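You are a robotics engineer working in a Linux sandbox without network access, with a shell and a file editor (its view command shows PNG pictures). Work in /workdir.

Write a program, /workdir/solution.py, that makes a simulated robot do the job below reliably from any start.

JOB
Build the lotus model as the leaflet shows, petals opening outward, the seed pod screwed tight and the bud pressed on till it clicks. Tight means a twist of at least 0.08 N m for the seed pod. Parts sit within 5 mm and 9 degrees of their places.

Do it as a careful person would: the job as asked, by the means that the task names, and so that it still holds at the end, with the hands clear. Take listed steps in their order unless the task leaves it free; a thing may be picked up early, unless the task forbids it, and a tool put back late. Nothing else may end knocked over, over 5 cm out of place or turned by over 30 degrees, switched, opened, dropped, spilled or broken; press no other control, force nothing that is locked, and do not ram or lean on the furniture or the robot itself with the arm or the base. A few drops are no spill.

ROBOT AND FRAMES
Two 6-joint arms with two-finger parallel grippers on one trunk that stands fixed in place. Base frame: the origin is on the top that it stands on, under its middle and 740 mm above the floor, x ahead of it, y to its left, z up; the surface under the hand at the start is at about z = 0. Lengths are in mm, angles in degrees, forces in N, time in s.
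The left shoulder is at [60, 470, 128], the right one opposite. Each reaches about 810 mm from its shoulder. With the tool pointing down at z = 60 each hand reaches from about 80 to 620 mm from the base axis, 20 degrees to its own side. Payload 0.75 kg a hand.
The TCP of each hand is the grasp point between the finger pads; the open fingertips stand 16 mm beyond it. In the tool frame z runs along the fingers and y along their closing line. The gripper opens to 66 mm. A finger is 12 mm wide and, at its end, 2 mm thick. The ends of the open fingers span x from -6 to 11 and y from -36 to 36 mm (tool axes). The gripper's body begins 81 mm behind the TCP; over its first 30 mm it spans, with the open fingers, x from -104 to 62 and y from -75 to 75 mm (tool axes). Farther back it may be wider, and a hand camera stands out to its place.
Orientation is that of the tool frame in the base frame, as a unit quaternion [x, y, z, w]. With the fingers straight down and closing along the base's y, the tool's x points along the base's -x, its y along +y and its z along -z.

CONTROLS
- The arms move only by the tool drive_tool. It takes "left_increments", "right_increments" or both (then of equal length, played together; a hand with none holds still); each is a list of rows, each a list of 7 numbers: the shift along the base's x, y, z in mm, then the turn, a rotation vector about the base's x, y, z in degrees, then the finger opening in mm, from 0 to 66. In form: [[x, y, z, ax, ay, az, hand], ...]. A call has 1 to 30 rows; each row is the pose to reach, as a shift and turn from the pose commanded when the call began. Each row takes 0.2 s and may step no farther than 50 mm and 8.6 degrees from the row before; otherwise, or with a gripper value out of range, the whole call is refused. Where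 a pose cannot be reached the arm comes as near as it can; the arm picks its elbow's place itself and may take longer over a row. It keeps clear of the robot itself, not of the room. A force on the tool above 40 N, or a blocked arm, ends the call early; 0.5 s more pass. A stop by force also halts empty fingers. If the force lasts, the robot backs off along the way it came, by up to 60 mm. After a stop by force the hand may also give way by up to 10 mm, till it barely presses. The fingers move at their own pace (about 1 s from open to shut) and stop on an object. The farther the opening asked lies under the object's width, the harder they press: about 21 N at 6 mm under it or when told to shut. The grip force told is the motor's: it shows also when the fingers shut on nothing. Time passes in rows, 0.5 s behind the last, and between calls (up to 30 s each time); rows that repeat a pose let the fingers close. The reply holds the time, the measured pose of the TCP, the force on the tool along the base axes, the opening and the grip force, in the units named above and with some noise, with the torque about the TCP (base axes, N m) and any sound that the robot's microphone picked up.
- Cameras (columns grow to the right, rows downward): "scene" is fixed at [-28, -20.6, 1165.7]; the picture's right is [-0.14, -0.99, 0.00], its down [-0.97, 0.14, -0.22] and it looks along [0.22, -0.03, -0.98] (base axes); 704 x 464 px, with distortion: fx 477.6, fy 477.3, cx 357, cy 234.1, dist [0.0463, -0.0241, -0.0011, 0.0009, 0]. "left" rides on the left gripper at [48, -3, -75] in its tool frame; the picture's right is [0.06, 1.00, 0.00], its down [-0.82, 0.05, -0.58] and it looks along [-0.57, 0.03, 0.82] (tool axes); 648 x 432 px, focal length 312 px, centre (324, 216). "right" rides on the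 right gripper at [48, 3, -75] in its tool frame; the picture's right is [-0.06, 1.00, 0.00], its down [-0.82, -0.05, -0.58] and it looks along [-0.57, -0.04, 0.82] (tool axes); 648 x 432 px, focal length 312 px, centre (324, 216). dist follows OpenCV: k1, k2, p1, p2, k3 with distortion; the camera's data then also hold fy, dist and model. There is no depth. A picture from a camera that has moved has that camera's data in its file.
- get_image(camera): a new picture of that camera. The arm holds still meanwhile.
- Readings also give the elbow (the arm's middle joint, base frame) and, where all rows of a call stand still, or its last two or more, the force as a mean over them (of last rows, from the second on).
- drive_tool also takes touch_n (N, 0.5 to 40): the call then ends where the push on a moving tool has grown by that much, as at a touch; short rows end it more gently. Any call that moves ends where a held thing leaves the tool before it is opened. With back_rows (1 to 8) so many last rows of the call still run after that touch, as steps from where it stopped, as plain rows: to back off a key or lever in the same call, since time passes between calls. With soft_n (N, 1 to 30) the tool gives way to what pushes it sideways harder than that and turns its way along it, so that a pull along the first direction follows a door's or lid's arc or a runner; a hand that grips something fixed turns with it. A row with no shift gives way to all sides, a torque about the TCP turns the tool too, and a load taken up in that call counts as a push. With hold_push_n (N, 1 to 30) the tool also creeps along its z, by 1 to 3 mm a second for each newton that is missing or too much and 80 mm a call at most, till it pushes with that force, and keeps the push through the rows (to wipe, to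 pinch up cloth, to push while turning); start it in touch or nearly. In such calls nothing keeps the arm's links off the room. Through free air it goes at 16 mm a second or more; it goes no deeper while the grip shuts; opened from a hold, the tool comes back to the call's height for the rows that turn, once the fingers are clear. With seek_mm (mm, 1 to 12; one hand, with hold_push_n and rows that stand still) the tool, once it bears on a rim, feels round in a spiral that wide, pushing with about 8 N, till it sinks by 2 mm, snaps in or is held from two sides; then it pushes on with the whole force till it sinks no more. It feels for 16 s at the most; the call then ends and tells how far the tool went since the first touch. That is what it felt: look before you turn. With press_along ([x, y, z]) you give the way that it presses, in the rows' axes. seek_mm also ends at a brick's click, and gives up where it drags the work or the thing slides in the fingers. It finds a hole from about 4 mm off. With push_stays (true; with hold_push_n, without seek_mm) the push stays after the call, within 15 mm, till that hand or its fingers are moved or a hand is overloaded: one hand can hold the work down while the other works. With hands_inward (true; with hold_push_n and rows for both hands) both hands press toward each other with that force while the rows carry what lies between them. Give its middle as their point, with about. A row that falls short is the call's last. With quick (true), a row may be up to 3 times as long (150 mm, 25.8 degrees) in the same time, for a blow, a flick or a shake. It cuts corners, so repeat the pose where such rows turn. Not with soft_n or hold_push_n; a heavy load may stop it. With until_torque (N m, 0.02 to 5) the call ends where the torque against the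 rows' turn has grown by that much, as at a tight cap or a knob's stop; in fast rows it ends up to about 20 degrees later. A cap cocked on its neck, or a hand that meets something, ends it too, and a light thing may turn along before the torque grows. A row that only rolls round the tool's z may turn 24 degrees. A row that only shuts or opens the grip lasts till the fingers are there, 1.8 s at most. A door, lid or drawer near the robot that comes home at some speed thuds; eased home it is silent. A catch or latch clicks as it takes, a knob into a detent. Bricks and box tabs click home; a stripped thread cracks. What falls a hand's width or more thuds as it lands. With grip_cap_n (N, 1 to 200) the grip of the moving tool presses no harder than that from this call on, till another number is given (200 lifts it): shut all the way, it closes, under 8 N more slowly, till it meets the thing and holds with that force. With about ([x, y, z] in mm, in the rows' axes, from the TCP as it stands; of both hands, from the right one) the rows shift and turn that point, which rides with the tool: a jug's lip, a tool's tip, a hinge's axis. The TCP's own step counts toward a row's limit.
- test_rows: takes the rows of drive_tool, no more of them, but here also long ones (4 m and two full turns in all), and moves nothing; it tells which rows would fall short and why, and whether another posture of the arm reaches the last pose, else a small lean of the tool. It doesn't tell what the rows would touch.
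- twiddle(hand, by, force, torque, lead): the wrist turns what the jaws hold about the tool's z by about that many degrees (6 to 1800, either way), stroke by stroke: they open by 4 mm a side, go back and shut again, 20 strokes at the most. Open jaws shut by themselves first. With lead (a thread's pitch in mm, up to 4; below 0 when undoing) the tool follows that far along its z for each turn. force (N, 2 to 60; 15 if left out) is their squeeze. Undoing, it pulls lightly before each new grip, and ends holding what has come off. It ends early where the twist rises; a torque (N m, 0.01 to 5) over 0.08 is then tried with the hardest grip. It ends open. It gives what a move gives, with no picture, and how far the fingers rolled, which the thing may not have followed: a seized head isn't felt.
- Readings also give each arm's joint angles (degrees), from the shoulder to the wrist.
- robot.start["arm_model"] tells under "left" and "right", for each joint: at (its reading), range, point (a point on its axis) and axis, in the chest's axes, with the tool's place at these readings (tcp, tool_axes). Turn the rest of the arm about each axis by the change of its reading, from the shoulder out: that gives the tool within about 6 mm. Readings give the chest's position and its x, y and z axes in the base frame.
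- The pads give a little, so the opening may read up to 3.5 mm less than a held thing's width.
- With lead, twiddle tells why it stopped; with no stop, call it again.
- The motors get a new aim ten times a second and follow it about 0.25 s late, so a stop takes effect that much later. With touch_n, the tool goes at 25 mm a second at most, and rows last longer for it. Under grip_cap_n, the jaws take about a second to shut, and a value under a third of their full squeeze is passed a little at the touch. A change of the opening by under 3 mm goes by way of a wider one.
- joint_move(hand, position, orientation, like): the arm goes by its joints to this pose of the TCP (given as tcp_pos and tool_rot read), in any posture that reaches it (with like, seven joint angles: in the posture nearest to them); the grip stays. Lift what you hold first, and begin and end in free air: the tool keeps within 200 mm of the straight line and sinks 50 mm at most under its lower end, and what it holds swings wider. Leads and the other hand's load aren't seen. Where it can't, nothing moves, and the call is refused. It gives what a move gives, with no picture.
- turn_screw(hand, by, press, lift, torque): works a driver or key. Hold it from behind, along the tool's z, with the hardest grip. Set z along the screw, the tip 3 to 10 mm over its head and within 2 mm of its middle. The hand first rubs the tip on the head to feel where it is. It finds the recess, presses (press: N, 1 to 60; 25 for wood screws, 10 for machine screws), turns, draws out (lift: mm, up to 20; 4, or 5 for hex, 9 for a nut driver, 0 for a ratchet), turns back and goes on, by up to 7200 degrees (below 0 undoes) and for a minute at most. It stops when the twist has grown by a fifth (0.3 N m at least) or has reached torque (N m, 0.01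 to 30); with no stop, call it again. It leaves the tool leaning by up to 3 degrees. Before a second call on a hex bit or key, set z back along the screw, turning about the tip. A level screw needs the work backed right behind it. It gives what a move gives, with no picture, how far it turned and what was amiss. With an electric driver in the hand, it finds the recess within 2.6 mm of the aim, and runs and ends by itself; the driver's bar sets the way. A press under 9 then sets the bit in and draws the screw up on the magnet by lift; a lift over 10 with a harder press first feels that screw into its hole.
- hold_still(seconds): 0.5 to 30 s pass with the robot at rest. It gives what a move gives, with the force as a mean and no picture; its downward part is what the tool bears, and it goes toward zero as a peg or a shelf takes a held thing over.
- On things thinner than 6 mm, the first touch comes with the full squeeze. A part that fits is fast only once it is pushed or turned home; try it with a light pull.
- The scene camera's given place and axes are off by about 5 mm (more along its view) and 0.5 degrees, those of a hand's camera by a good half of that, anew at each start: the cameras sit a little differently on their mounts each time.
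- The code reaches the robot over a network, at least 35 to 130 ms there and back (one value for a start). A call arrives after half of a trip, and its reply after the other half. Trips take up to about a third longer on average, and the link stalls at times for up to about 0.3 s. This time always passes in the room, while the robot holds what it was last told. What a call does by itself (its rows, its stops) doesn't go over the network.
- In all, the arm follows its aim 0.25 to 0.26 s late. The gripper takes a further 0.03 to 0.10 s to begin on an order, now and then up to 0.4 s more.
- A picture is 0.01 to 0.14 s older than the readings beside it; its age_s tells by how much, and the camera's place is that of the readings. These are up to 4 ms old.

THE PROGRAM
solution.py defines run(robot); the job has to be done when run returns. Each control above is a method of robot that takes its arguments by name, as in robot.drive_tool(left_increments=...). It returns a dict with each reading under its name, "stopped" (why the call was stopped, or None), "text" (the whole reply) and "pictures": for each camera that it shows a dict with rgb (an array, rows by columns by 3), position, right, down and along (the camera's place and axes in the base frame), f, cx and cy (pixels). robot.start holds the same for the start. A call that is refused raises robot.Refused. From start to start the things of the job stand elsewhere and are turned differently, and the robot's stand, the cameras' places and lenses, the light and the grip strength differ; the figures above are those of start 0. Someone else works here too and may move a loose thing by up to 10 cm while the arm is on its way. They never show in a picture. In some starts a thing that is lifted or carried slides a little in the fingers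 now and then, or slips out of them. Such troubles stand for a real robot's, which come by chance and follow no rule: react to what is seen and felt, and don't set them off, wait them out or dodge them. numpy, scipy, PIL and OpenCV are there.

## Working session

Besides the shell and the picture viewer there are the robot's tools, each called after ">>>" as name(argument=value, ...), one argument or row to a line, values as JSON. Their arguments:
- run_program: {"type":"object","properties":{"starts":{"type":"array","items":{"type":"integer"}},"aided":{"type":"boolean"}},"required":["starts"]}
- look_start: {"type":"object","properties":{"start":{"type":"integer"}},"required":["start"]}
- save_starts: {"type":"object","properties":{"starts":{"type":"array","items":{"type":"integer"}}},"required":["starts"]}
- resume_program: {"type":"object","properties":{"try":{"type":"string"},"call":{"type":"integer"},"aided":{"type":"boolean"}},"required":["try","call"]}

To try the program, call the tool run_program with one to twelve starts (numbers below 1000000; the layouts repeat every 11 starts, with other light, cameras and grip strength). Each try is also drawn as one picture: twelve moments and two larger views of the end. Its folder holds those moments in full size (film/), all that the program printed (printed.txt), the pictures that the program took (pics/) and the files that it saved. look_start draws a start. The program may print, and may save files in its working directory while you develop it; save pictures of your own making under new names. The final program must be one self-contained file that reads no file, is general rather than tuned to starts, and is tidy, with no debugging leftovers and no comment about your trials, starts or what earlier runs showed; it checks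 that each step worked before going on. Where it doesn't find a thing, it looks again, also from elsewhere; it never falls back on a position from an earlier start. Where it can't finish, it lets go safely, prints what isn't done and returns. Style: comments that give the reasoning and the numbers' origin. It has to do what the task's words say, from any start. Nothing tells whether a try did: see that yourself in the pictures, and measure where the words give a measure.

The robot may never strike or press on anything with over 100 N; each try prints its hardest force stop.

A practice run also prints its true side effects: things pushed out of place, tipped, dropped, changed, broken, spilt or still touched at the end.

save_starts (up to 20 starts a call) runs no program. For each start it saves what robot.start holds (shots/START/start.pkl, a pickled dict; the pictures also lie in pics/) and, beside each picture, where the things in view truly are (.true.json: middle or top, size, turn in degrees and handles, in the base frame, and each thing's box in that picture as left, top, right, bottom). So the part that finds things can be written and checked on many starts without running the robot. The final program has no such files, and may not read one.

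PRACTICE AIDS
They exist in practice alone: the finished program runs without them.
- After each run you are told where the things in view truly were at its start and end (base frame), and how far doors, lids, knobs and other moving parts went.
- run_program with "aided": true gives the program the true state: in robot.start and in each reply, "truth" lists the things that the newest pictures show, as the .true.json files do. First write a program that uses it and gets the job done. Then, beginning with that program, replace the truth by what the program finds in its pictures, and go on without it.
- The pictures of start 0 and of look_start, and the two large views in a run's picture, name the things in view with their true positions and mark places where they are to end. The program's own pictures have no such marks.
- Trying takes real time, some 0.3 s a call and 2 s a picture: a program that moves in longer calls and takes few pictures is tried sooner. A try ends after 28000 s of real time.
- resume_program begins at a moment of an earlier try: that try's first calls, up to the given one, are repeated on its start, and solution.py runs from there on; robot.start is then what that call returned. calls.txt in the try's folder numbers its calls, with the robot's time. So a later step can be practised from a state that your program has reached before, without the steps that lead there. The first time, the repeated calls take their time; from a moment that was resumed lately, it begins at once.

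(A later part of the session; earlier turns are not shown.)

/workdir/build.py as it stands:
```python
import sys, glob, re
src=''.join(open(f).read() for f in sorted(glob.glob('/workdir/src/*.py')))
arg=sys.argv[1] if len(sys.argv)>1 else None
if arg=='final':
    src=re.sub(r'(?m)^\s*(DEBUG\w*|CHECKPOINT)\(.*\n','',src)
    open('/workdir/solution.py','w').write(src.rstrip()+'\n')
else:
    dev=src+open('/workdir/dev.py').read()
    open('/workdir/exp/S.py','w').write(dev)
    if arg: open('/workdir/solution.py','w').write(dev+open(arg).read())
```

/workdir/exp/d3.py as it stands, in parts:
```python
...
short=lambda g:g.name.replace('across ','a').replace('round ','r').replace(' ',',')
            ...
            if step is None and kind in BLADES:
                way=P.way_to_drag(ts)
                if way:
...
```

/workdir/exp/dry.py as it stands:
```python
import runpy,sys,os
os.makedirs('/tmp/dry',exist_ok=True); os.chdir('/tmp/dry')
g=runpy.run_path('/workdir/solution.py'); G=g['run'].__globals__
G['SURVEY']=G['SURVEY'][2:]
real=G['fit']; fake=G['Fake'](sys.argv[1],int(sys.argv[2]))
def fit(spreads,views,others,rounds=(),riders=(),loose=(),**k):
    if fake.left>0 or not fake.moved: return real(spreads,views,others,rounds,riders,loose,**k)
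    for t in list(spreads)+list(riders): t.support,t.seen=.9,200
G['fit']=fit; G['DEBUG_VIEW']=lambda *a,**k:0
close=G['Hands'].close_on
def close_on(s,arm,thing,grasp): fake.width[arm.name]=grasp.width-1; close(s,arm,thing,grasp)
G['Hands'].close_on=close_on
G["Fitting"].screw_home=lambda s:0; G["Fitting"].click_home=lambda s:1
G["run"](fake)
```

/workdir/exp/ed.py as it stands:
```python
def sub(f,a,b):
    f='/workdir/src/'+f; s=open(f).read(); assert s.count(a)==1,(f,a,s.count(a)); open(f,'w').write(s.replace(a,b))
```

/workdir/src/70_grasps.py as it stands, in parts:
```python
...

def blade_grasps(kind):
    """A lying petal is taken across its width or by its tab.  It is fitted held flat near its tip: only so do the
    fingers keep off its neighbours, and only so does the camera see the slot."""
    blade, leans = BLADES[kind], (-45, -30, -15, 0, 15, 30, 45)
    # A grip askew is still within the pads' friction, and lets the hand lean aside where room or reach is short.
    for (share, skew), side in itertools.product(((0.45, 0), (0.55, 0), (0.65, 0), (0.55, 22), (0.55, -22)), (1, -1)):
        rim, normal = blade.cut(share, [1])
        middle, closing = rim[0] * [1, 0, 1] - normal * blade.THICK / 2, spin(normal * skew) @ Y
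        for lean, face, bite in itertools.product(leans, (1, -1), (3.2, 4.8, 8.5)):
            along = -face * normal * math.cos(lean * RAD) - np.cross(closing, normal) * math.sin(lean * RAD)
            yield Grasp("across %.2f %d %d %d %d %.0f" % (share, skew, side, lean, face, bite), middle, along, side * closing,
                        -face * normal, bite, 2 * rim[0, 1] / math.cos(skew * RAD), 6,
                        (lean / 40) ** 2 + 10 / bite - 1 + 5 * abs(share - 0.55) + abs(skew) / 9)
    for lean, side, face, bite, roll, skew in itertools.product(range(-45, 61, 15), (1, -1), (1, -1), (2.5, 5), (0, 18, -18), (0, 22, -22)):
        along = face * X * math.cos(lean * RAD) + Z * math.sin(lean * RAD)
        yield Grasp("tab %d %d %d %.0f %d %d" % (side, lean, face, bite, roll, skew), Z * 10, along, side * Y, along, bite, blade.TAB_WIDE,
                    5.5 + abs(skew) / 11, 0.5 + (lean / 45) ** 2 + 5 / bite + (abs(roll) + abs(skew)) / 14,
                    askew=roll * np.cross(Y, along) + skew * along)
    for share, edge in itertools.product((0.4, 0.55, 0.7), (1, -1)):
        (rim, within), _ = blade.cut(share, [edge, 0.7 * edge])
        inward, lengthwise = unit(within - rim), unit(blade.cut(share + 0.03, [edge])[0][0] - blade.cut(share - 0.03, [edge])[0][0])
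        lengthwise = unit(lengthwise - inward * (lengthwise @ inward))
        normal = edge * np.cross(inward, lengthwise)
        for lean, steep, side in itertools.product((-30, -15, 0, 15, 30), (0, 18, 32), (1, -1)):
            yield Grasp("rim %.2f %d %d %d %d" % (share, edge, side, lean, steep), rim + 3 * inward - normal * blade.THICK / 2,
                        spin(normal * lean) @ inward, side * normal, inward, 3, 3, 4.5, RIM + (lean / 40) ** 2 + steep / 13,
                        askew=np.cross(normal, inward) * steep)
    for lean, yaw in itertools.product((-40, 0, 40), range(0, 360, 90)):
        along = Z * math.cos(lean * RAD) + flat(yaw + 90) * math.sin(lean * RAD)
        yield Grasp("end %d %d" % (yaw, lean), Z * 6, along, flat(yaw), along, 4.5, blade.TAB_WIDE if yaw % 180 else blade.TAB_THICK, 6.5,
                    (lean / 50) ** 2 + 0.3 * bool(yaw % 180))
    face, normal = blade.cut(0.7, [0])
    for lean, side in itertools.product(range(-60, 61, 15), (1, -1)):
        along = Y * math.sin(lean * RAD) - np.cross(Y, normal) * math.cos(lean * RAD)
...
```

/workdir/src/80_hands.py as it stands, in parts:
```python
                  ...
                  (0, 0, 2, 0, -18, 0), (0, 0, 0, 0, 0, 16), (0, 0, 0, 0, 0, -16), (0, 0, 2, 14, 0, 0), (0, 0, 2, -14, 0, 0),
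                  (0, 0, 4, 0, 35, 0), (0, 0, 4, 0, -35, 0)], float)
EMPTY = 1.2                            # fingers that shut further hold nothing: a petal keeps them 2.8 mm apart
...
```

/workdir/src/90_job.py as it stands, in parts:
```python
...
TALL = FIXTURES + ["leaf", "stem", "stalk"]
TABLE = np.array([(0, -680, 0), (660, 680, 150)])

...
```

```bash
cd /workdir/exp; cat > /tmp/p.py <<'EOF'
from ed import sub
sub('70_grasps.py', '''RIM = 2


def blade_grasps(kind):
    """A lying petal is taken across its width or by its tab.  It is fitted held flat near its tip: only so do the
    fingers keep off its neighbours, and only so does the camera see the slot."""
''', '''def blade_grasps(kind):
    """A lying petal is taken across its width or by its tab, and one that stands on its side by its upper rim.
    It is fitted held flat near its tip: only so do the fingers keep off its neighbours, and only so does the
    camera see the slot.  The end of its tab serves to turn it round between the hands."""
''')
sub('70_grasps.py', '''    # A grip askew is still within the pads' friction, and lets the hand lean aside where room or reach is short.
''', '''    # A grip askew is still within the pads' friction, and lets the hand lean aside where room or reach is short.
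    # It needs a good bite, though: from the very fingertips the petal would be flicked away.
''')
sub('70_grasps.py', '''itertools.product(leans, (1, -1), (3.2, 4.8, 8.5)):''', '''itertools.product(leans, (1, -1), (4.8, 8.5) if skew else (3.2, 4.8, 8.5)):''')
sub('70_grasps.py', '''itertools.product((-30, -15, 0, 15, 30), (0, 18, 32), (1, -1)):''', '''itertools.product((-30, -15, 0, 15, 30), (0, 10), (1, -1)):''')
sub('70_grasps.py', '''RIM + (lean / 40) ** 2 + steep / 13,''', '''2 + (lean / 40) ** 2 + steep / 8,''')
sub('80_hands.py', '''(0, 0, 4, 0, 35, 0), (0, 0, 4, 0, -35, 0)], float)''', '''(0, 0, 4, 0, 35, 0), (0, 0, 4, 0, -35, 0), (0, 0, 4, 0, 55, 0), (0, 0, 4, 0, -55, 0)], float)''')
sub('90_job.py', '''TABLE = np.array([(0, -680, 0), (660, 680, 150)])''', '''TABLE = np.array([(0, -680, 0), (660, 680, 150)])''')
EOF
cp /tmp/p.py p.py; python3 p.py; sed -i 's/way_to_drag/way_to_push/' d3.py; cd ..; cat src/55_finding.py; cat src/60_room.py
```

```text
# ---------------------------------------------------------------- finding things

CELL = 4.0
VOTERS = ("petal", "green", "yellow", "blue", "wood")
# Tilts about its own y in which a part comes to rest: standing, lying or upside down.
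RESTS = {"base": (0,), "leaf": (0, 48, 159), "stem": (0, 72, 146), "stalk": (0, 90), "ring": (0, 30, 60, 180),
         "pod": (0, 73, 180), "bud": (0, 65, 90), "large": (42, 22, 60, 0), "small": (67, 48, 86, 0),
         "left tray": (0,), "right tray": (0,)}
YAWS = {"base": range(0, 360, 10), "left tray": (0,), "right tray": (0,)}


class Votes:
    """For each cell of a box, the share of the pictures that show each colour in its direction."""

    def __init__(self, views, low, high, known):
        self.low = np.array(low, float)
        size = np.ceil((high - self.low) / CELL).astype(int) + 1
        sums = np.zeros((size[2], size[1], size[0], len(VOTERS) + 1), np.float32)
        for view in views:
            *shares, dark = colours(view, cv2.pyrDown(view.rgb), VOTERS + ("dark",))
            clear = (1 - dark) * self.uncovered(view, known)
            layers = np.dstack([share * clear for share in shares] + [clear]).astype(np.float32)
            lens = np.array([[view.f / 2, 0, view.centre[0] / 2], [0, view.f / 2, view.centre[1] / 2], [0, 0, 1]])
            lens = lens @ view.camera[:3, :3].T
            for k in range(size[2]):
                flat_map = lens @ np.c_[X * CELL, Y * CELL, self.low + Z * k * CELL - view.eye]
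                ahead = np.add.outer(flat_map[2, 1] * np.arange(size[1]), flat_map[2, 0] * np.arange(size[0])) + flat_map[2, 2]
                near = ((ahead > 40) * (250 / np.maximum(ahead, 200)) ** 2).astype(np.float32)      # near pictures count more
                sums[k] += near[..., None] * cv2.warpPerspective(layers, flat_map, (size[0], size[1]),
                                                                 flags=cv2.INTER_LINEAR | cv2.WARP_INVERSE_MAP)
        self.shares = (sums[..., :-1] / (sums[..., -1:] + 0.3)).transpose(3, 2, 1, 0)

    @staticmethod
    def uncovered(view, known):
        """Where the picture, at half its size, shows neither the fingers nor a part already found."""
        mask = np.ones(((view.rgb.shape[0] + 1) // 2, (view.rgb.shape[1] + 1) // 2), np.uint8)
        for shape, where in blockers(view, [thing for thing in known if "tray" not in thing.kind]):
            corners = apply(where, shape.corners)
            corners = corners[((corners - view.eye) @ view.camera[:3, 2]).min(1) > 5]
            for quad in np.clip(view.project(corners) / 2, -9999, 9999).round().astype(np.int32):
                cv2.fillConvexPoly(mask, quad, 0)
        return cv2.erode(mask, np.ones((3, 3), np.uint8))

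    def of(self, kind):
        return np.minimum(sum(self.shares[VOTERS.index(name)] for name in PAINT[kind]), 1)

    def cells(self, points):
        return tuple(np.clip(np.rint((points[..., k] - self.low[k]) / CELL).astype(int), 0, self.shares.shape[k + 1] - 1)
                     for k in range(3))

    def erase(self, thing):
        """Takes back the votes that a part accounts for: its own cells and the blur above and below them."""
        mask = np.zeros(self.shares.shape[1:], bool)
        mask[self.cells(apply(thing.pose, thing.shape.skin(3)[0]))] = True
        mask = ndimage.maximum_filter(mask, (3, 3, 11))
        for name in PAINT[thing.kind]:
            self.shares[VOTERS.index(name)][mask] = 0


@functools.lru_cache(None)
def stencils(kind, tilt):
    """For a part resting at this tilt, at each yaw: its pose, points on it and points round it, about its middle."""
    shape, rot = SHAPES[kind], spin(Y * tilt)
    points, normals = shape.skin(max(3.0, shape.radius / 12))
    on = (points - shape.centre) @ rot.T
    lift = -on[:, 2].min() * Z
    ways = np.array([flat(angle) for angle in range(0, 360, 12)])
    around = on[(on @ ways.T).argmax(0)] + 9 * ways
    on = on[(normals @ rot[2] > -0.2) & (~shape.hides(rot[2] * 900, points + 2 * rot[2]) | (kind == "stalk"))]
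    on = on[np.linspace(0, len(on) - 1, 60).astype(int)]
    yaws = YAWS.get(kind, (0,) if tilt in (0, 180) and kind not in BLADES else range(0, 360, 15))
    turns = [spin(Z * yaw) for yaw in yaws]
    return (np.array([pose(lift - turn @ rot @ shape.centre, turn @ rot) for turn in turns]),
            np.array([on @ turn.T + lift for turn in turns]), np.array([around @ turn.T + lift for turn in turns]))


def guesses(votes, kind, spot):
    """For each way to rest, the poses near a spot in which the part best fills its colour's votes, with scores."""
    share, wide, chosen = votes.of(kind), min(SHAPES[kind].radius / 2.5, 28), []
    for tilt in RESTS[kind]:
        frames, on, around = stencils(kind, tilt)
        places = np.tile(np.r_[spot[:2], 4], (len(frames), 1))
        for step in (wide, wide, wide / 2.2, wide / 5):
            tried = places[:, None] + [(x * step, y * step, z) for x in (-1, 0, 1) for y in (-1, 0, 1) for z in (-4, 4)]
            tried[..., 2] = np.clip(tried[..., 2], 0, 26)
            values = (share[votes.cells(tried[:, :, None] + on[:, None])].mean(2)
                      - 0.7 * share[votes.cells(tried[:, :, None] + around[:, None])].mean(2))
            places, scores = tried[np.arange(len(frames)), values.argmax(1)], values.max(1)
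        opposite = np.where(frames[:, :2, 1] @ frames[scores.argmax(), :2, 1] < -0.5, scores, -1)
        for k in {scores.argmax(), opposite.argmax() if opposite.max() > 0 else scores.argmax()}:
            chosen.append((scores[k] + 0.04 * (tilt == RESTS[kind][0]), kind, shifted(frames[k], places[k])))
    return sorted(chosen, key=lambda guess: -guess[0])[:6]


def credit(thing):
    """How far to believe a fitted pose: its support, less for sinking into the table."""
    return thing.support - 0.03 * max(0, -3 - apply(thing.pose, thing.shape.corners)[..., 2].min())


def contest(options, views, known):
    """Fits rival poses round by round, each time dropping the worse ones; returns the winner."""
    widest = (20, 14) if "tray" in options[0].kind else ()
    for rounds, count, kept in ((widest + COARSE[:2], 3, 7), (COARSE[2:4], 4, 3), (FINE, 7, 1)):
        shown = best_views(views, options[0], known, count)
        for thing in options:
            level = thing.kind == "base" or "tray" in thing.kind
            fit({thing: [15, 15, 3, 1, 1, 15] if level else [10, 10, 6, 12, 12, 20]}, shown, known, rounds)
        options = sorted(options, key=lambda thing: -credit(thing))[:kept]
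        DEBUG_FIND('    options', *['%s %.2f' % (thing.kind, credit(thing)) for thing in options])
        options = [thing for thing in options if credit(thing) >= credit(options[0]) - 0.2]
    return options[0]


def identify(votes, kinds, spot, views, known):
    """The part that the pictures best bear out at a spot, or None."""
    options = sorted((guess for kind in kinds for guess in guesses(votes, kind, spot)), key=lambda guess: -guess[0])
    if options[0][0] < 0.25:
        return None
    best = contest([Thing(kind, where) for score, kind, where in options if score > 0.6 * options[0][0]], views, known)
    best = settle_doubts(best, views, known)
    return best if credit(best) > 0.42 else None


def settle_doubts(thing, views, known):
    """Tries the poses that only details tell from this one: the base's ends, the stem's slots, the faces of leaf and petals."""
    changes = {"base": [turned(Z, 180)], "stem": [turned(Z, 20), turned(Z, 40)],
               "stalk": [pose(Z * -8), pose(Z * 8)], "leaf": [pose(Z * 100) @ turned(X, 180)]}.get(thing.kind, [])
    if "tray" in thing.kind and thing.support < 0.55:
        changes = [pose(flat(angle) * 24) for angle in range(0, 360, 60)]
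    if thing.kind in BLADES:
        spine = BLADES[thing.kind].spine
        along, middle = unit(spine[-1] - spine[10]), spine[50] * 0.4 + (spine[0] + spine[-1]) * 0.3
        changes = [pose(middle) @ turned(along, 180) @ pose(-middle)]
        if thing.support < 0.75:
            changes += [pose(along * 10), pose(along * -10), pose(middle) @ turned(np.cross(along, Y), 180) @ pose(-middle)]
    return contest([thing] + [Thing(thing.kind, thing.pose @ change) for change in changes], views, known) if changes else thing


def search(wanted, views, known, low, high):
    """Looks within a box for the wanted kinds (a list, with repeats); returns the things found."""
    votes, wanted, found = Votes(views, low, high, known), list(wanted), []
    for colour in ("wood", "blue", "green", "yellow", "petal"):
        kinds = lambda: {kind for kind in wanted if PAINT[kind][0] == colour}
        if not kinds():
            continue
        blur = min(SHAPES[kind].radius if kind != "stalk" else 10 for kind in kinds()) / 3.5 / CELL
        tall = 8 if colour != "green" else None
        strength = ndimage.gaussian_filter(votes.shares[VOTERS.index(colour)][..., :tall], (blur, blur, 1.5))
        heat = strength.max(2)
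        peaks = np.argwhere((heat == ndimage.maximum_filter(heat, 2 * round(2 * blur) + 3)) & (heat > 0.25))
        for cell in sorted(peaks, key=lambda cell: -heat[tuple(cell)])[:len(wanted) + 8]:
            spot = votes.low + np.r_[cell, strength[tuple(cell)].argmax()] * CELL
            if kinds() and votes.shares[VOTERS.index(colour)][votes.cells(spot)] > 0.1:
                DEBUG_FIND('  spot', colour, spot, heat[tuple(cell)])
                thing = identify(votes, kinds(), spot, views, known + found)
                if thing and not any(other.kind == thing.kind and norm(other.middle - thing.middle) < 15 for other in known + found):
                    found.append(thing)
                    wanted.remove(thing.kind)
                    votes.erase(thing)
    return found


def find_leaflet(points, views):
    """Most of the raised features lie on the leaflet's print, which leans back by 30 degrees."""
    points = points[points[:, 2] > 35]
    best = np.zeros(0, bool)
    for yaw in np.arange(-30, 30, 0.5):
        depth = points @ flat(yaw) - points[:, 2] * math.tan(30 * RAD)
        on = abs(depth - np.median(depth)) < 3
        if on.sum() > best.sum():
            best, turn, foot = on, yaw, np.median(depth)
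    if best.sum() < 40:
        raise Failed("the leaflet was not found")
    side = np.percentile(points[best] @ flat(turn + 90), [1, 99]).mean()
    leaflet = Thing("leaflet", turned(Z, turn) @ pose((foot, side, 0)))
    fit({leaflet: [1, 15, 1, 0.2, 0.2, 0.5]}, best_views(views, leaflet, [], 8), [], (16, 12) + COARSE[:4])
    return leaflet


# ---------------------------------------------------------------- keeping clear

def beads(start, end, radius, count):
    return [(*point, radius) for point in np.linspace(start, end, count)]


@functools.lru_cache(None)
def hand_balls(opening):
    """Balls (x, y, z, radius) in the tool frame that fill the fingers and the hand's body."""
    balls = []
    for z in (15, 12, 8, 3, -3, -11, -21, -34, -50, -66):
        low, high, pad, thick = finger_cut(z)
        radius = max(1.2, 0.55 * thick)
        for side in (-1, 1):
            y = side * (opening / 2 + pad + thick / 2)
            balls += beads((low + 0.8 * radius, y, z), (high - 0.8 * radius, y, z), radius, 4 if z > 10 else 3)
    for x in (-17, 13):                                              # the rail that the fingers run on
        balls += beads((x, -60, -98), (x, 60, -98), 25, 5)
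    for z in (-102, -132):                                           # the motor, on the side away from the camera
        balls += beads((-84, 0, z), (-40, 0, z), 35, 3)
    balls += [(50, 0, -80, 19), (42, 0, -104, 23)]                   # the camera
    balls += beads((0, 0, -135), (0, 0, -200), 41, 3)
    return np.array(balls, float)


def arm_balls(arm, joints):
    """Balls along the upper arm and forearm, for joint angles of shape (n, 6)."""
    _, axes, points = chain(arm.shoulder, joints + arm.offsets)
    shoulder, elbow, wrist = points[:, 1], points[:, 2], points[:, 4]
    ahead = np.cross(axes[:, 1], unit(elbow - shoulder))
    bend = elbow - CRANK * unit(ahead + unit(elbow - shoulder) * CRANK / UPPER)
    upper = np.linspace(shoulder, bend, 7, axis=1)[:, 2:]
    lower = np.linspace(elbow, wrist, 8, axis=1)
    return np.concatenate([upper, lower], 1), np.r_[[42] * 4, 48, 52, 45, 42, 42, 40, 40, 40, 42]


@functools.lru_cache(None)
def part_balls(kind):
    points = SHAPES[kind].skin(6.0)[0]
    return np.c_[points[::max(1, len(points) // 90)], np.full(len(points), 1.5)[::max(1, len(points) // 90)]]


def posed(tools, balls):
    """The balls' centres for each of the poses."""
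    return np.einsum("nij,mj->nmi", tools[:, :3, :3], balls[:, :3]) + tools[:, None, :3, 3]


def gaps_to(shape, where, centres, radii, care):
    """How far each ball stays from a shape, up to `care`."""
    local = apply(inverse(where), centres)
    if shape.blocks is not None:
        beyond = np.maximum(shape.blocks[0] - local[..., None, :], local[..., None, :] - shape.blocks[1])
        return np.minimum((np.linalg.norm(np.maximum(beyond, 0), axis=-1) + np.minimum(beyond.max(-1), 0)).min(-1) - radii, care)
    gaps = np.linalg.norm(np.maximum(abs(local - shape.centre) - shape.half, 0), axis=-1) - radii
    near = gaps < care
    gaps[near] = shape.tree.query(local[near], distance_upper_bound=care + 55)[0] - np.broadcast_to(radii, near.shape)[near]
    return np.minimum(gaps, care)


CAMERA, GAZE = np.array([48.0, 0, -75]), spin(Y * -18) @ Z      # in the tool frame; the gaze passes the fingertips


def looking_at(spot, distance, pitches):
    """Tool poses all round a spot in which the camera sees it from that far."""
    return np.array([hand_pose(spot, yaw, pitch) @ pose(-CAMERA - GAZE * distance) for yaw in range(0, 360, 15) for pitch in pitches])


class Room:
    """Everything that the arms must keep clear of, and ways round it."""
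    CARE = 22.0                     # clearances beyond this are all the same
    GRAZE = 2.5                     # the fingertips may graze what a petal lies on: its rim is only 3 to 11 mm up

    def __init__(self, link):
        self.link, self.arms = link, link.arms
        self.feet = {arm: Thing("foot", pose(arm.shoulder * [1, 1, 0] + 4.5 * X)) for arm in self.arms}
        self.things = [Thing("pole", pose()), *self.feet.values()]
        self.table, self.right_wall, self.back_wall = 0.0, -640.0, 700.0
        self.chance = np.random.default_rng(0)
        self.mishaps = []           # tool poses in which a grasp has failed

    def the(self, kind):
        return next((thing for thing in self.things if thing.kind == kind), None)

    def model(self):
        """The base and all that is mounted on it."""
        return [thing for thing in self.things if self.the("base") in thing.carriers()]

    def gaps(self, centres, radii, skip=()):
        """The least clearance of each set of balls from the table, the walls and the things that no hand holds."""
        lifted = centres + np.outer(radii < 3, Z * self.GRAZE)
        gaps = np.min([lifted[..., 2] - self.table, centres[..., 1] - self.right_wall, self.back_wall - centres[..., 0]], axis=0)
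        least = np.minimum((gaps - radii).min(1), self.CARE)
        low, high = (centres - radii[:, None]).min(1), (centres + radii[:, None]).max(1)
        for thing in self.things:
            if thing not in skip and isinstance(thing.carriers()[-1], Thing):
                where, balls = thing.place(), lifted if "tray" in thing.kind else centres
                middle, half = apply(where, thing.shape.centre), abs(where[:3, :3]) @ thing.shape.half + self.CARE
                near = np.all((low < middle + half) & (high > middle - half), axis=1) & (least > -2)
                if near.any():
                    least[near] = np.minimum(least[near], gaps_to(thing.shape, where, balls[near], radii, self.CARE).min(1))
        return least

    def body(self, arm, joints, opening, load=None):
        """Centres and radii of the balls of the hand, its load (kind and pose in the tool frame) and the arm."""
        balls = hand_balls(round(opening))
        if load:
            held = part_balls(load[0])
            balls = np.vstack([np.c_[apply(load[1], held[:, :3]), held[:, 3]], balls])
        links, radii = arm_balls(arm, joints)
        return np.concatenate([posed(arm.tool_at(joints), balls), links], 1), np.r_[balls[:, 3], radii]

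    def held_by(self, arm):
        return next((thing for thing in self.things if thing.holder is arm), None)

    def load(self, arm):
        thing = self.held_by(arm)
        return (thing.kind, thing.pose) if thing else None

    def clearance(self, arm, joints, opening, load=None, skip=(), other=None):
        """The clearance at each of these joint angles; from the `other` arm too, as it now stands."""
        joints = np.reshape(joints, (-1, 6))
        centres, radii = self.body(arm, joints, opening, load)
        least = self.gaps(centres, radii, skip)
        # The robot keeps a hand off its arm's foot by the readings and aims, which lie up to 15 mm from the truth.
        foot, balls = self.feet[arm], hand_balls(round(opening))
        as_read = posed(chain(arm.shoulder, joints)[0], balls)
        least = np.minimum(least, gaps_to(foot.shape, foot.pose, as_read, balls[:, 3] + 5, self.CARE).min(1))
        # The hand can fold back against its own upper arm, whose five balls come thirteenth from last.
        apart = np.linalg.norm(centres[:, -40:-13, None] - centres[:, None, -13:-8], axis=3) - radii[-40:-13, None] - radii[-13:-8]
        least = np.minimum(least, apart.min((1, 2)))
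        if other:
            theirs, sizes = self.body(other, other.joints[None], other.opening, self.load(other))
            if np.linalg.norm(centres[:, ::4, None] - theirs[0, ::4], axis=3).min() < 220:
                least = np.minimum(least, [(cdist(own, theirs[0]) - radii[:, None] - sizes).min() for own in centres])
        return least

    def partner(self, arm):
        return self.arms[1 - self.arms.index(arm)]

    def route(self, arm, goal):
        """Joint angles by way of which the arm gets to the goal with room to spare (a lazy roadmap)."""
        start = arm.joints
        if not within_range(goal, give=4):
            raise Failed("the %s arm can't reach that far" % arm.name)
        state = (max(arm.opening, arm.gap), self.load(arm), (), self.partner(arm))
        nodes = [start, goal]
        ends = self.clearance(arm, nodes, *state)
        for joints, way in itertools.product(nodes[:2], (Z * 45, Z * 110, Z * 190, Z * 70 - flat(start[0]) * 70, Z * 70 - flat(goal[0]) * 70)):
            nodes.append(arm.joints_for(shifted(arm.tool_at(joints), way)))
        nodes += [np.r_[a[0], lean, bend, b[3], 80, b[5]] for a in nodes[:2] for b in nodes[:2] for lean, bend in ((-15, 90), (-35, 120))]
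        for spare in (16, 16, 10, 6):
            nodes[2:] = [node for node in nodes[2:] if within_range(node)]
            points = np.array(nodes)
            points = points[np.r_[True, True, self.clearance(arm, points[2:], *state) > spare]]
            costs = np.linalg.norm((points[:, None] - points) * [1, 1, 1, 0.5, 0.6, 0.4], axis=2) + 8
            checked = set()
            for _ in range(60):
                lengths, before = dijkstra(costs, indices=1, return_predecessors=True)
                if not np.isfinite(lengths[0]):
                    break
                order = [0]
                while order[-1] != 1:
                    order.append(before[order[-1]])
                for i, j in zip(order, order[1:]):
                    if (i, j) not in checked:
                        along = np.linspace(points[i], points[j], 3 + int(costs[i, j] / 2))
                        tcps = arm.tool_at(np.vstack([along, start, goal]))[:, :3, 3]
                        # At its ends the way may be as tight as they are, and widens from there.
                        allowed = np.minimum(spare, (ends - 0.7 + 0.12 * cdist(tcps[:-2], tcps[-2:])).min(1))
                        if np.any(self.clearance(arm, along, *state) < allowed):
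                            costs[i, j] = costs[j, i] = 0
                            break
                        checked.add((i, j))
                else:
                    return list(points[order[1:]])
            share = self.chance.random((25, 1))
            nodes += list(start * share + goal * (1 - share) + [0, -15, 0, 0, 0, 0] + self.chance.normal(size=(25, 6)) * [15, 18, 22, 30, 25, 40])
        raise Failed("no free way for the %s arm" % arm.name)

    def travel(self, arm, goal, rest=0):
        """Goes to these joint angles, slowing at each corner."""
        corners, rows = [arm.joints] + self.route(arm, goal), []
        for start, end in zip(corners, corners[1:]):
            if abs(end - start).max() > 0.05:
                rows += arm.paced([end], start=start)
        aims = arm.aims_along(rows or [goal])
        self.link.drive({arm: aims + aims[-1:] * rest})

    def park(self, arm):
        home = arm.joints_for(mirrored(arm, *HOME))
        if abs(arm.joints - home)[:3].max() > 8:
            self.travel(arm, home)

    def postures(self, arm, tools, opening, load=None, skip=(), margin=1.5):
        """For each tool pose a cost for strain and tight room; it is infinite where the pose can't be."""
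        joints = arm.joints_for(np.asarray(tools))
        costs = strain(joints)
        able = np.isfinite(costs)
        if able.any():
            room = self.clearance(arm, joints[able], opening, load, skip)
            costs[able] += np.where(room > margin, 4 * ramp(room, margin + 6, margin) ** 2, np.inf)
        return costs

    def way_out(self, arm, joints, opening, length, skip=(), margin=1.0):
        """A clear straight move of the open hand away from these joint angles, back along the fingers or upward."""
        tool = arm.tool_at(joints)
        inward = unit((arm.shoulder - tool[:3, 3]) * [1, 1, 0])
        for way in (-tool[:3, 2], unit(Z - tool[:3, 2]), Z, unit(Z - tool[:3, 2] + 0.5 * inward), unit(inward * 0.5 - tool[:3, 2])):
            path = arm.line(joints, shifted(tool, way * length))
            if path and self.clearance(arm, path, opening, skip=skip).min() > margin:
                return path
        return None

    def lookout(self, arm, points, busy, face=None):
        """Joint angles from which this hand watches the other at work, or None.

        The other arm goes through the joint angles `busy`.  The best place shows the most of the points, crosswise
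        to the working hand's own camera, and looks squarely on the `face` (a normal) of a flat part.
        """
        other, spot = self.partner(arm), points.mean(0)
        tools = np.concatenate([looking_at(spot, distance, (-5, 10, 25, 40, 55)) for distance in (175, 215, 270)])
        costs, joints, eyes = self.postures(arm, tools, 66, margin=14) / 3, arm.joints_for(tools), posed(tools, CAMERA[None])[:, 0]
        theirs, sizes = self.body(other, np.array(busy), 44)
        sights, own = unit(spot - eyes), unit(spot - apply(other.tool_at(busy[0]), CAMERA))
        costs += np.linalg.norm(eyes - spot, axis=1) / 60 + 4 * (sights @ own) ** 2 + self.chance.random(len(costs))
        if face is not None:
            costs += 6 * ramp(abs(sights @ face), 0.8, 0.2)
        shapes, best = [(thing.shape, thing.place()) for thing in self.things if thing.holder is not other], (np.inf, None)
        for k in np.argsort(costs):
            if costs[k] >= best[0]:
                break
            centres, radii = self.body(arm, joints[k:k + 1], 66)
            if min((cdist(centres[0], each) - radii[:, None] - sizes).min() for each in theirs) > 22:
                aside = np.linalg.norm(np.cross(unit(points - eyes[k])[:, None], theirs[0] - eyes[k]), axis=2)
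                shown = unhidden(eyes[k], points + 2 * unit(eyes[k] - points), shapes) & (aside > sizes).all(1)
                best = min(best, (costs[k] + 8 * (1 - shown.mean()), joints[k]), key=lambda option: option[0])
        return best[1]

    def viewpoints(self, arm, spot, distance, count):
        """Joint angles from which the hand's camera sees a spot from different sides, in the order of its roll."""
        tools = looking_at(spot, distance, (-5, 10, 25))
        costs, chosen = self.postures(arm, tools, 66, margin=15), []
        ways = tools[:, :3, :3] @ GAZE
        while len(chosen) < count and np.isfinite(costs).any():
            apart = cdist(ways, ways[chosen]).min(1) if chosen else np.linalg.norm(ways[:, :2], axis=1)
            chosen.append(np.argmin(costs - 8 * apart))
            costs[chosen[-1]] = np.inf
        found = sorted(arm.joints_for(tools[chosen]), key=lambda joints: joints[5])
        return found[::-1] if arm.joints[5] > 0 else found
```

```bash
cd /workdir; export OMP_NUM_THREADS=1 OPENBLAS_NUM_THREADS=1; python3 build.py exp/full.py; cp solution.py exp/sol019.py; cd exp; cat hard.py | head -50; (time python3 hard.py) > /tmp/hard.log 2>&1 & (time python3 dry.py 009_start11 63) 2>&1 | tail -8; wait; cat /tmp/hard.log | tail -30
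```

```text
from g4 import *
import S,glob,time
S.DEBUG=lambda *a,**k:0
cases=[('017_start44','0621','large',(179,46)),('017_start44','0621','small',(451,-352)),('017_start45','057','large',(195,388)),('017_start57','0775','small',(212,-457)),('017_start57','0775','small',(404,-355)),('017_start54','0876','small',(489,-54)),('017_start52','0797','small',(399,-92))]
for run,ck,kind,at in cases:
    fs=sorted(glob.glob('/workdir/runs/%s/ck/*before*.ck'%run)); f=min(fs,key=lambda f:abs(int(f.split('/')[-1][:4])-int(ck.ljust(4,'9'))))
    B=restore(f); room=B.room; room.mishaps=[]
    t=min(B.loose(kind),key=lambda t:norm(t.middle[:2]-at)); P=Planner(room,kind); print(run,kind,t.middle.round())
    for arm in room.arms:
        ps=sorted(P.picks(arm,t,[t],0.8),key=lambda o:o[0]); out=[]
        for fam in ('across','tab','rim'):
            q=[(c,g) for c,g in ps if g.name.startswith(fam)]
            ok=[(c,g) for c,g in q[:8] if room.way_out(arm,arm.joints_for(t.place()@g.tool),g.opening,STAND_OFF,[],0.8)]
            if q: out.append('%s n=%d %s'%(fam,len(q),['%.1f %s'%(c,g.name[len(fam):]) for c,g in ok[:2]]))
        if out: print('   ',arm.name,*out)
    t0=time.process_time(); s=P.first_step([t]); print('    ->',s and (s[0].name,s[2].name,len(s[3])),'%.0fs'%(time.process_time()-t0))
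The lotus is built.

real	1m14.345s
user	1m12.907s
sys	0m0.946s
017_start44 large [179.  46.   5.]
    left tab n=2 ['7.3  1 -45 1 2 -18 0', '7.5  1 -45 1 5 -18 0'] rim n=26 ['2.0  0.55 -1 1 0 0', '2.0  0.70 -1 1 0 0']
    right tab n=4 ['4.9  1 -45 1 2 -18 0', '5.0  1 -45 1 5 -18 0'] rim n=8 ['2.0  0.55 -1 1 0 0', '2.0  0.70 -1 1 0 0']
    -> ('right', 'rim 0.55 -1 1 0 0', 0) 0s
017_start44 small [ 451. -352.    3.]
    right tab n=1 ['8.7  -1 -30 1 2 -18 -22']
    -> ('right', 'tab -1 -30 1 2 -18 -22', 0) 1s
017_start45 large [195. 388.   1.]
    left tab n=11 ['5.5  1 -45 1 2 18 0', '5.5  -1 -45 1 2 18 0']
    -> ('left', 'tab 1 -45 1 2 18 0', 0) 16s
017_start57 small [ 212. -457.    5.]
    right across n=1 ['9.2  0.55 -22 -1 45 1 5'] tab n=8 ['7.0  1 -15 1 2 -18 0', '7.0  -1 -15 1 2 -18 0']
    -> ('right', 'tab -1 -15 1 2 -18 0', 0) 2s
017_start57 small [ 405. -354.   13.]
    right tab n=1 ['7.4  -1 0 1 2 -18 0']
    -> ('right', 'tab -1 0 1 2 -18 0', 0) 1s
017_start54 small [489. -54.   3.]
    right tab n=5 ['6.7  -1 -30 1 2 18 0', '8.0  -1 -45 1 2 18 -22']
    -> ('right', 'tab -1 -30 1 2 18 0', 0) 1s
017_start52 small [399. -92.  11.]
    left tab n=6 ['5.9  1 30 1 2 0 0', '8.3  1 30 1 2 0 22']
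    right tab n=62 ['3.7  -1 -30 1 2 0 0', '3.7  1 -30 1 2 0 0']
    -> ('right', 'tab -1 -30 1 2 0 0', 0) 0s

real	0m23.761s
user	0m23.221s
sys	0m0.160s
```

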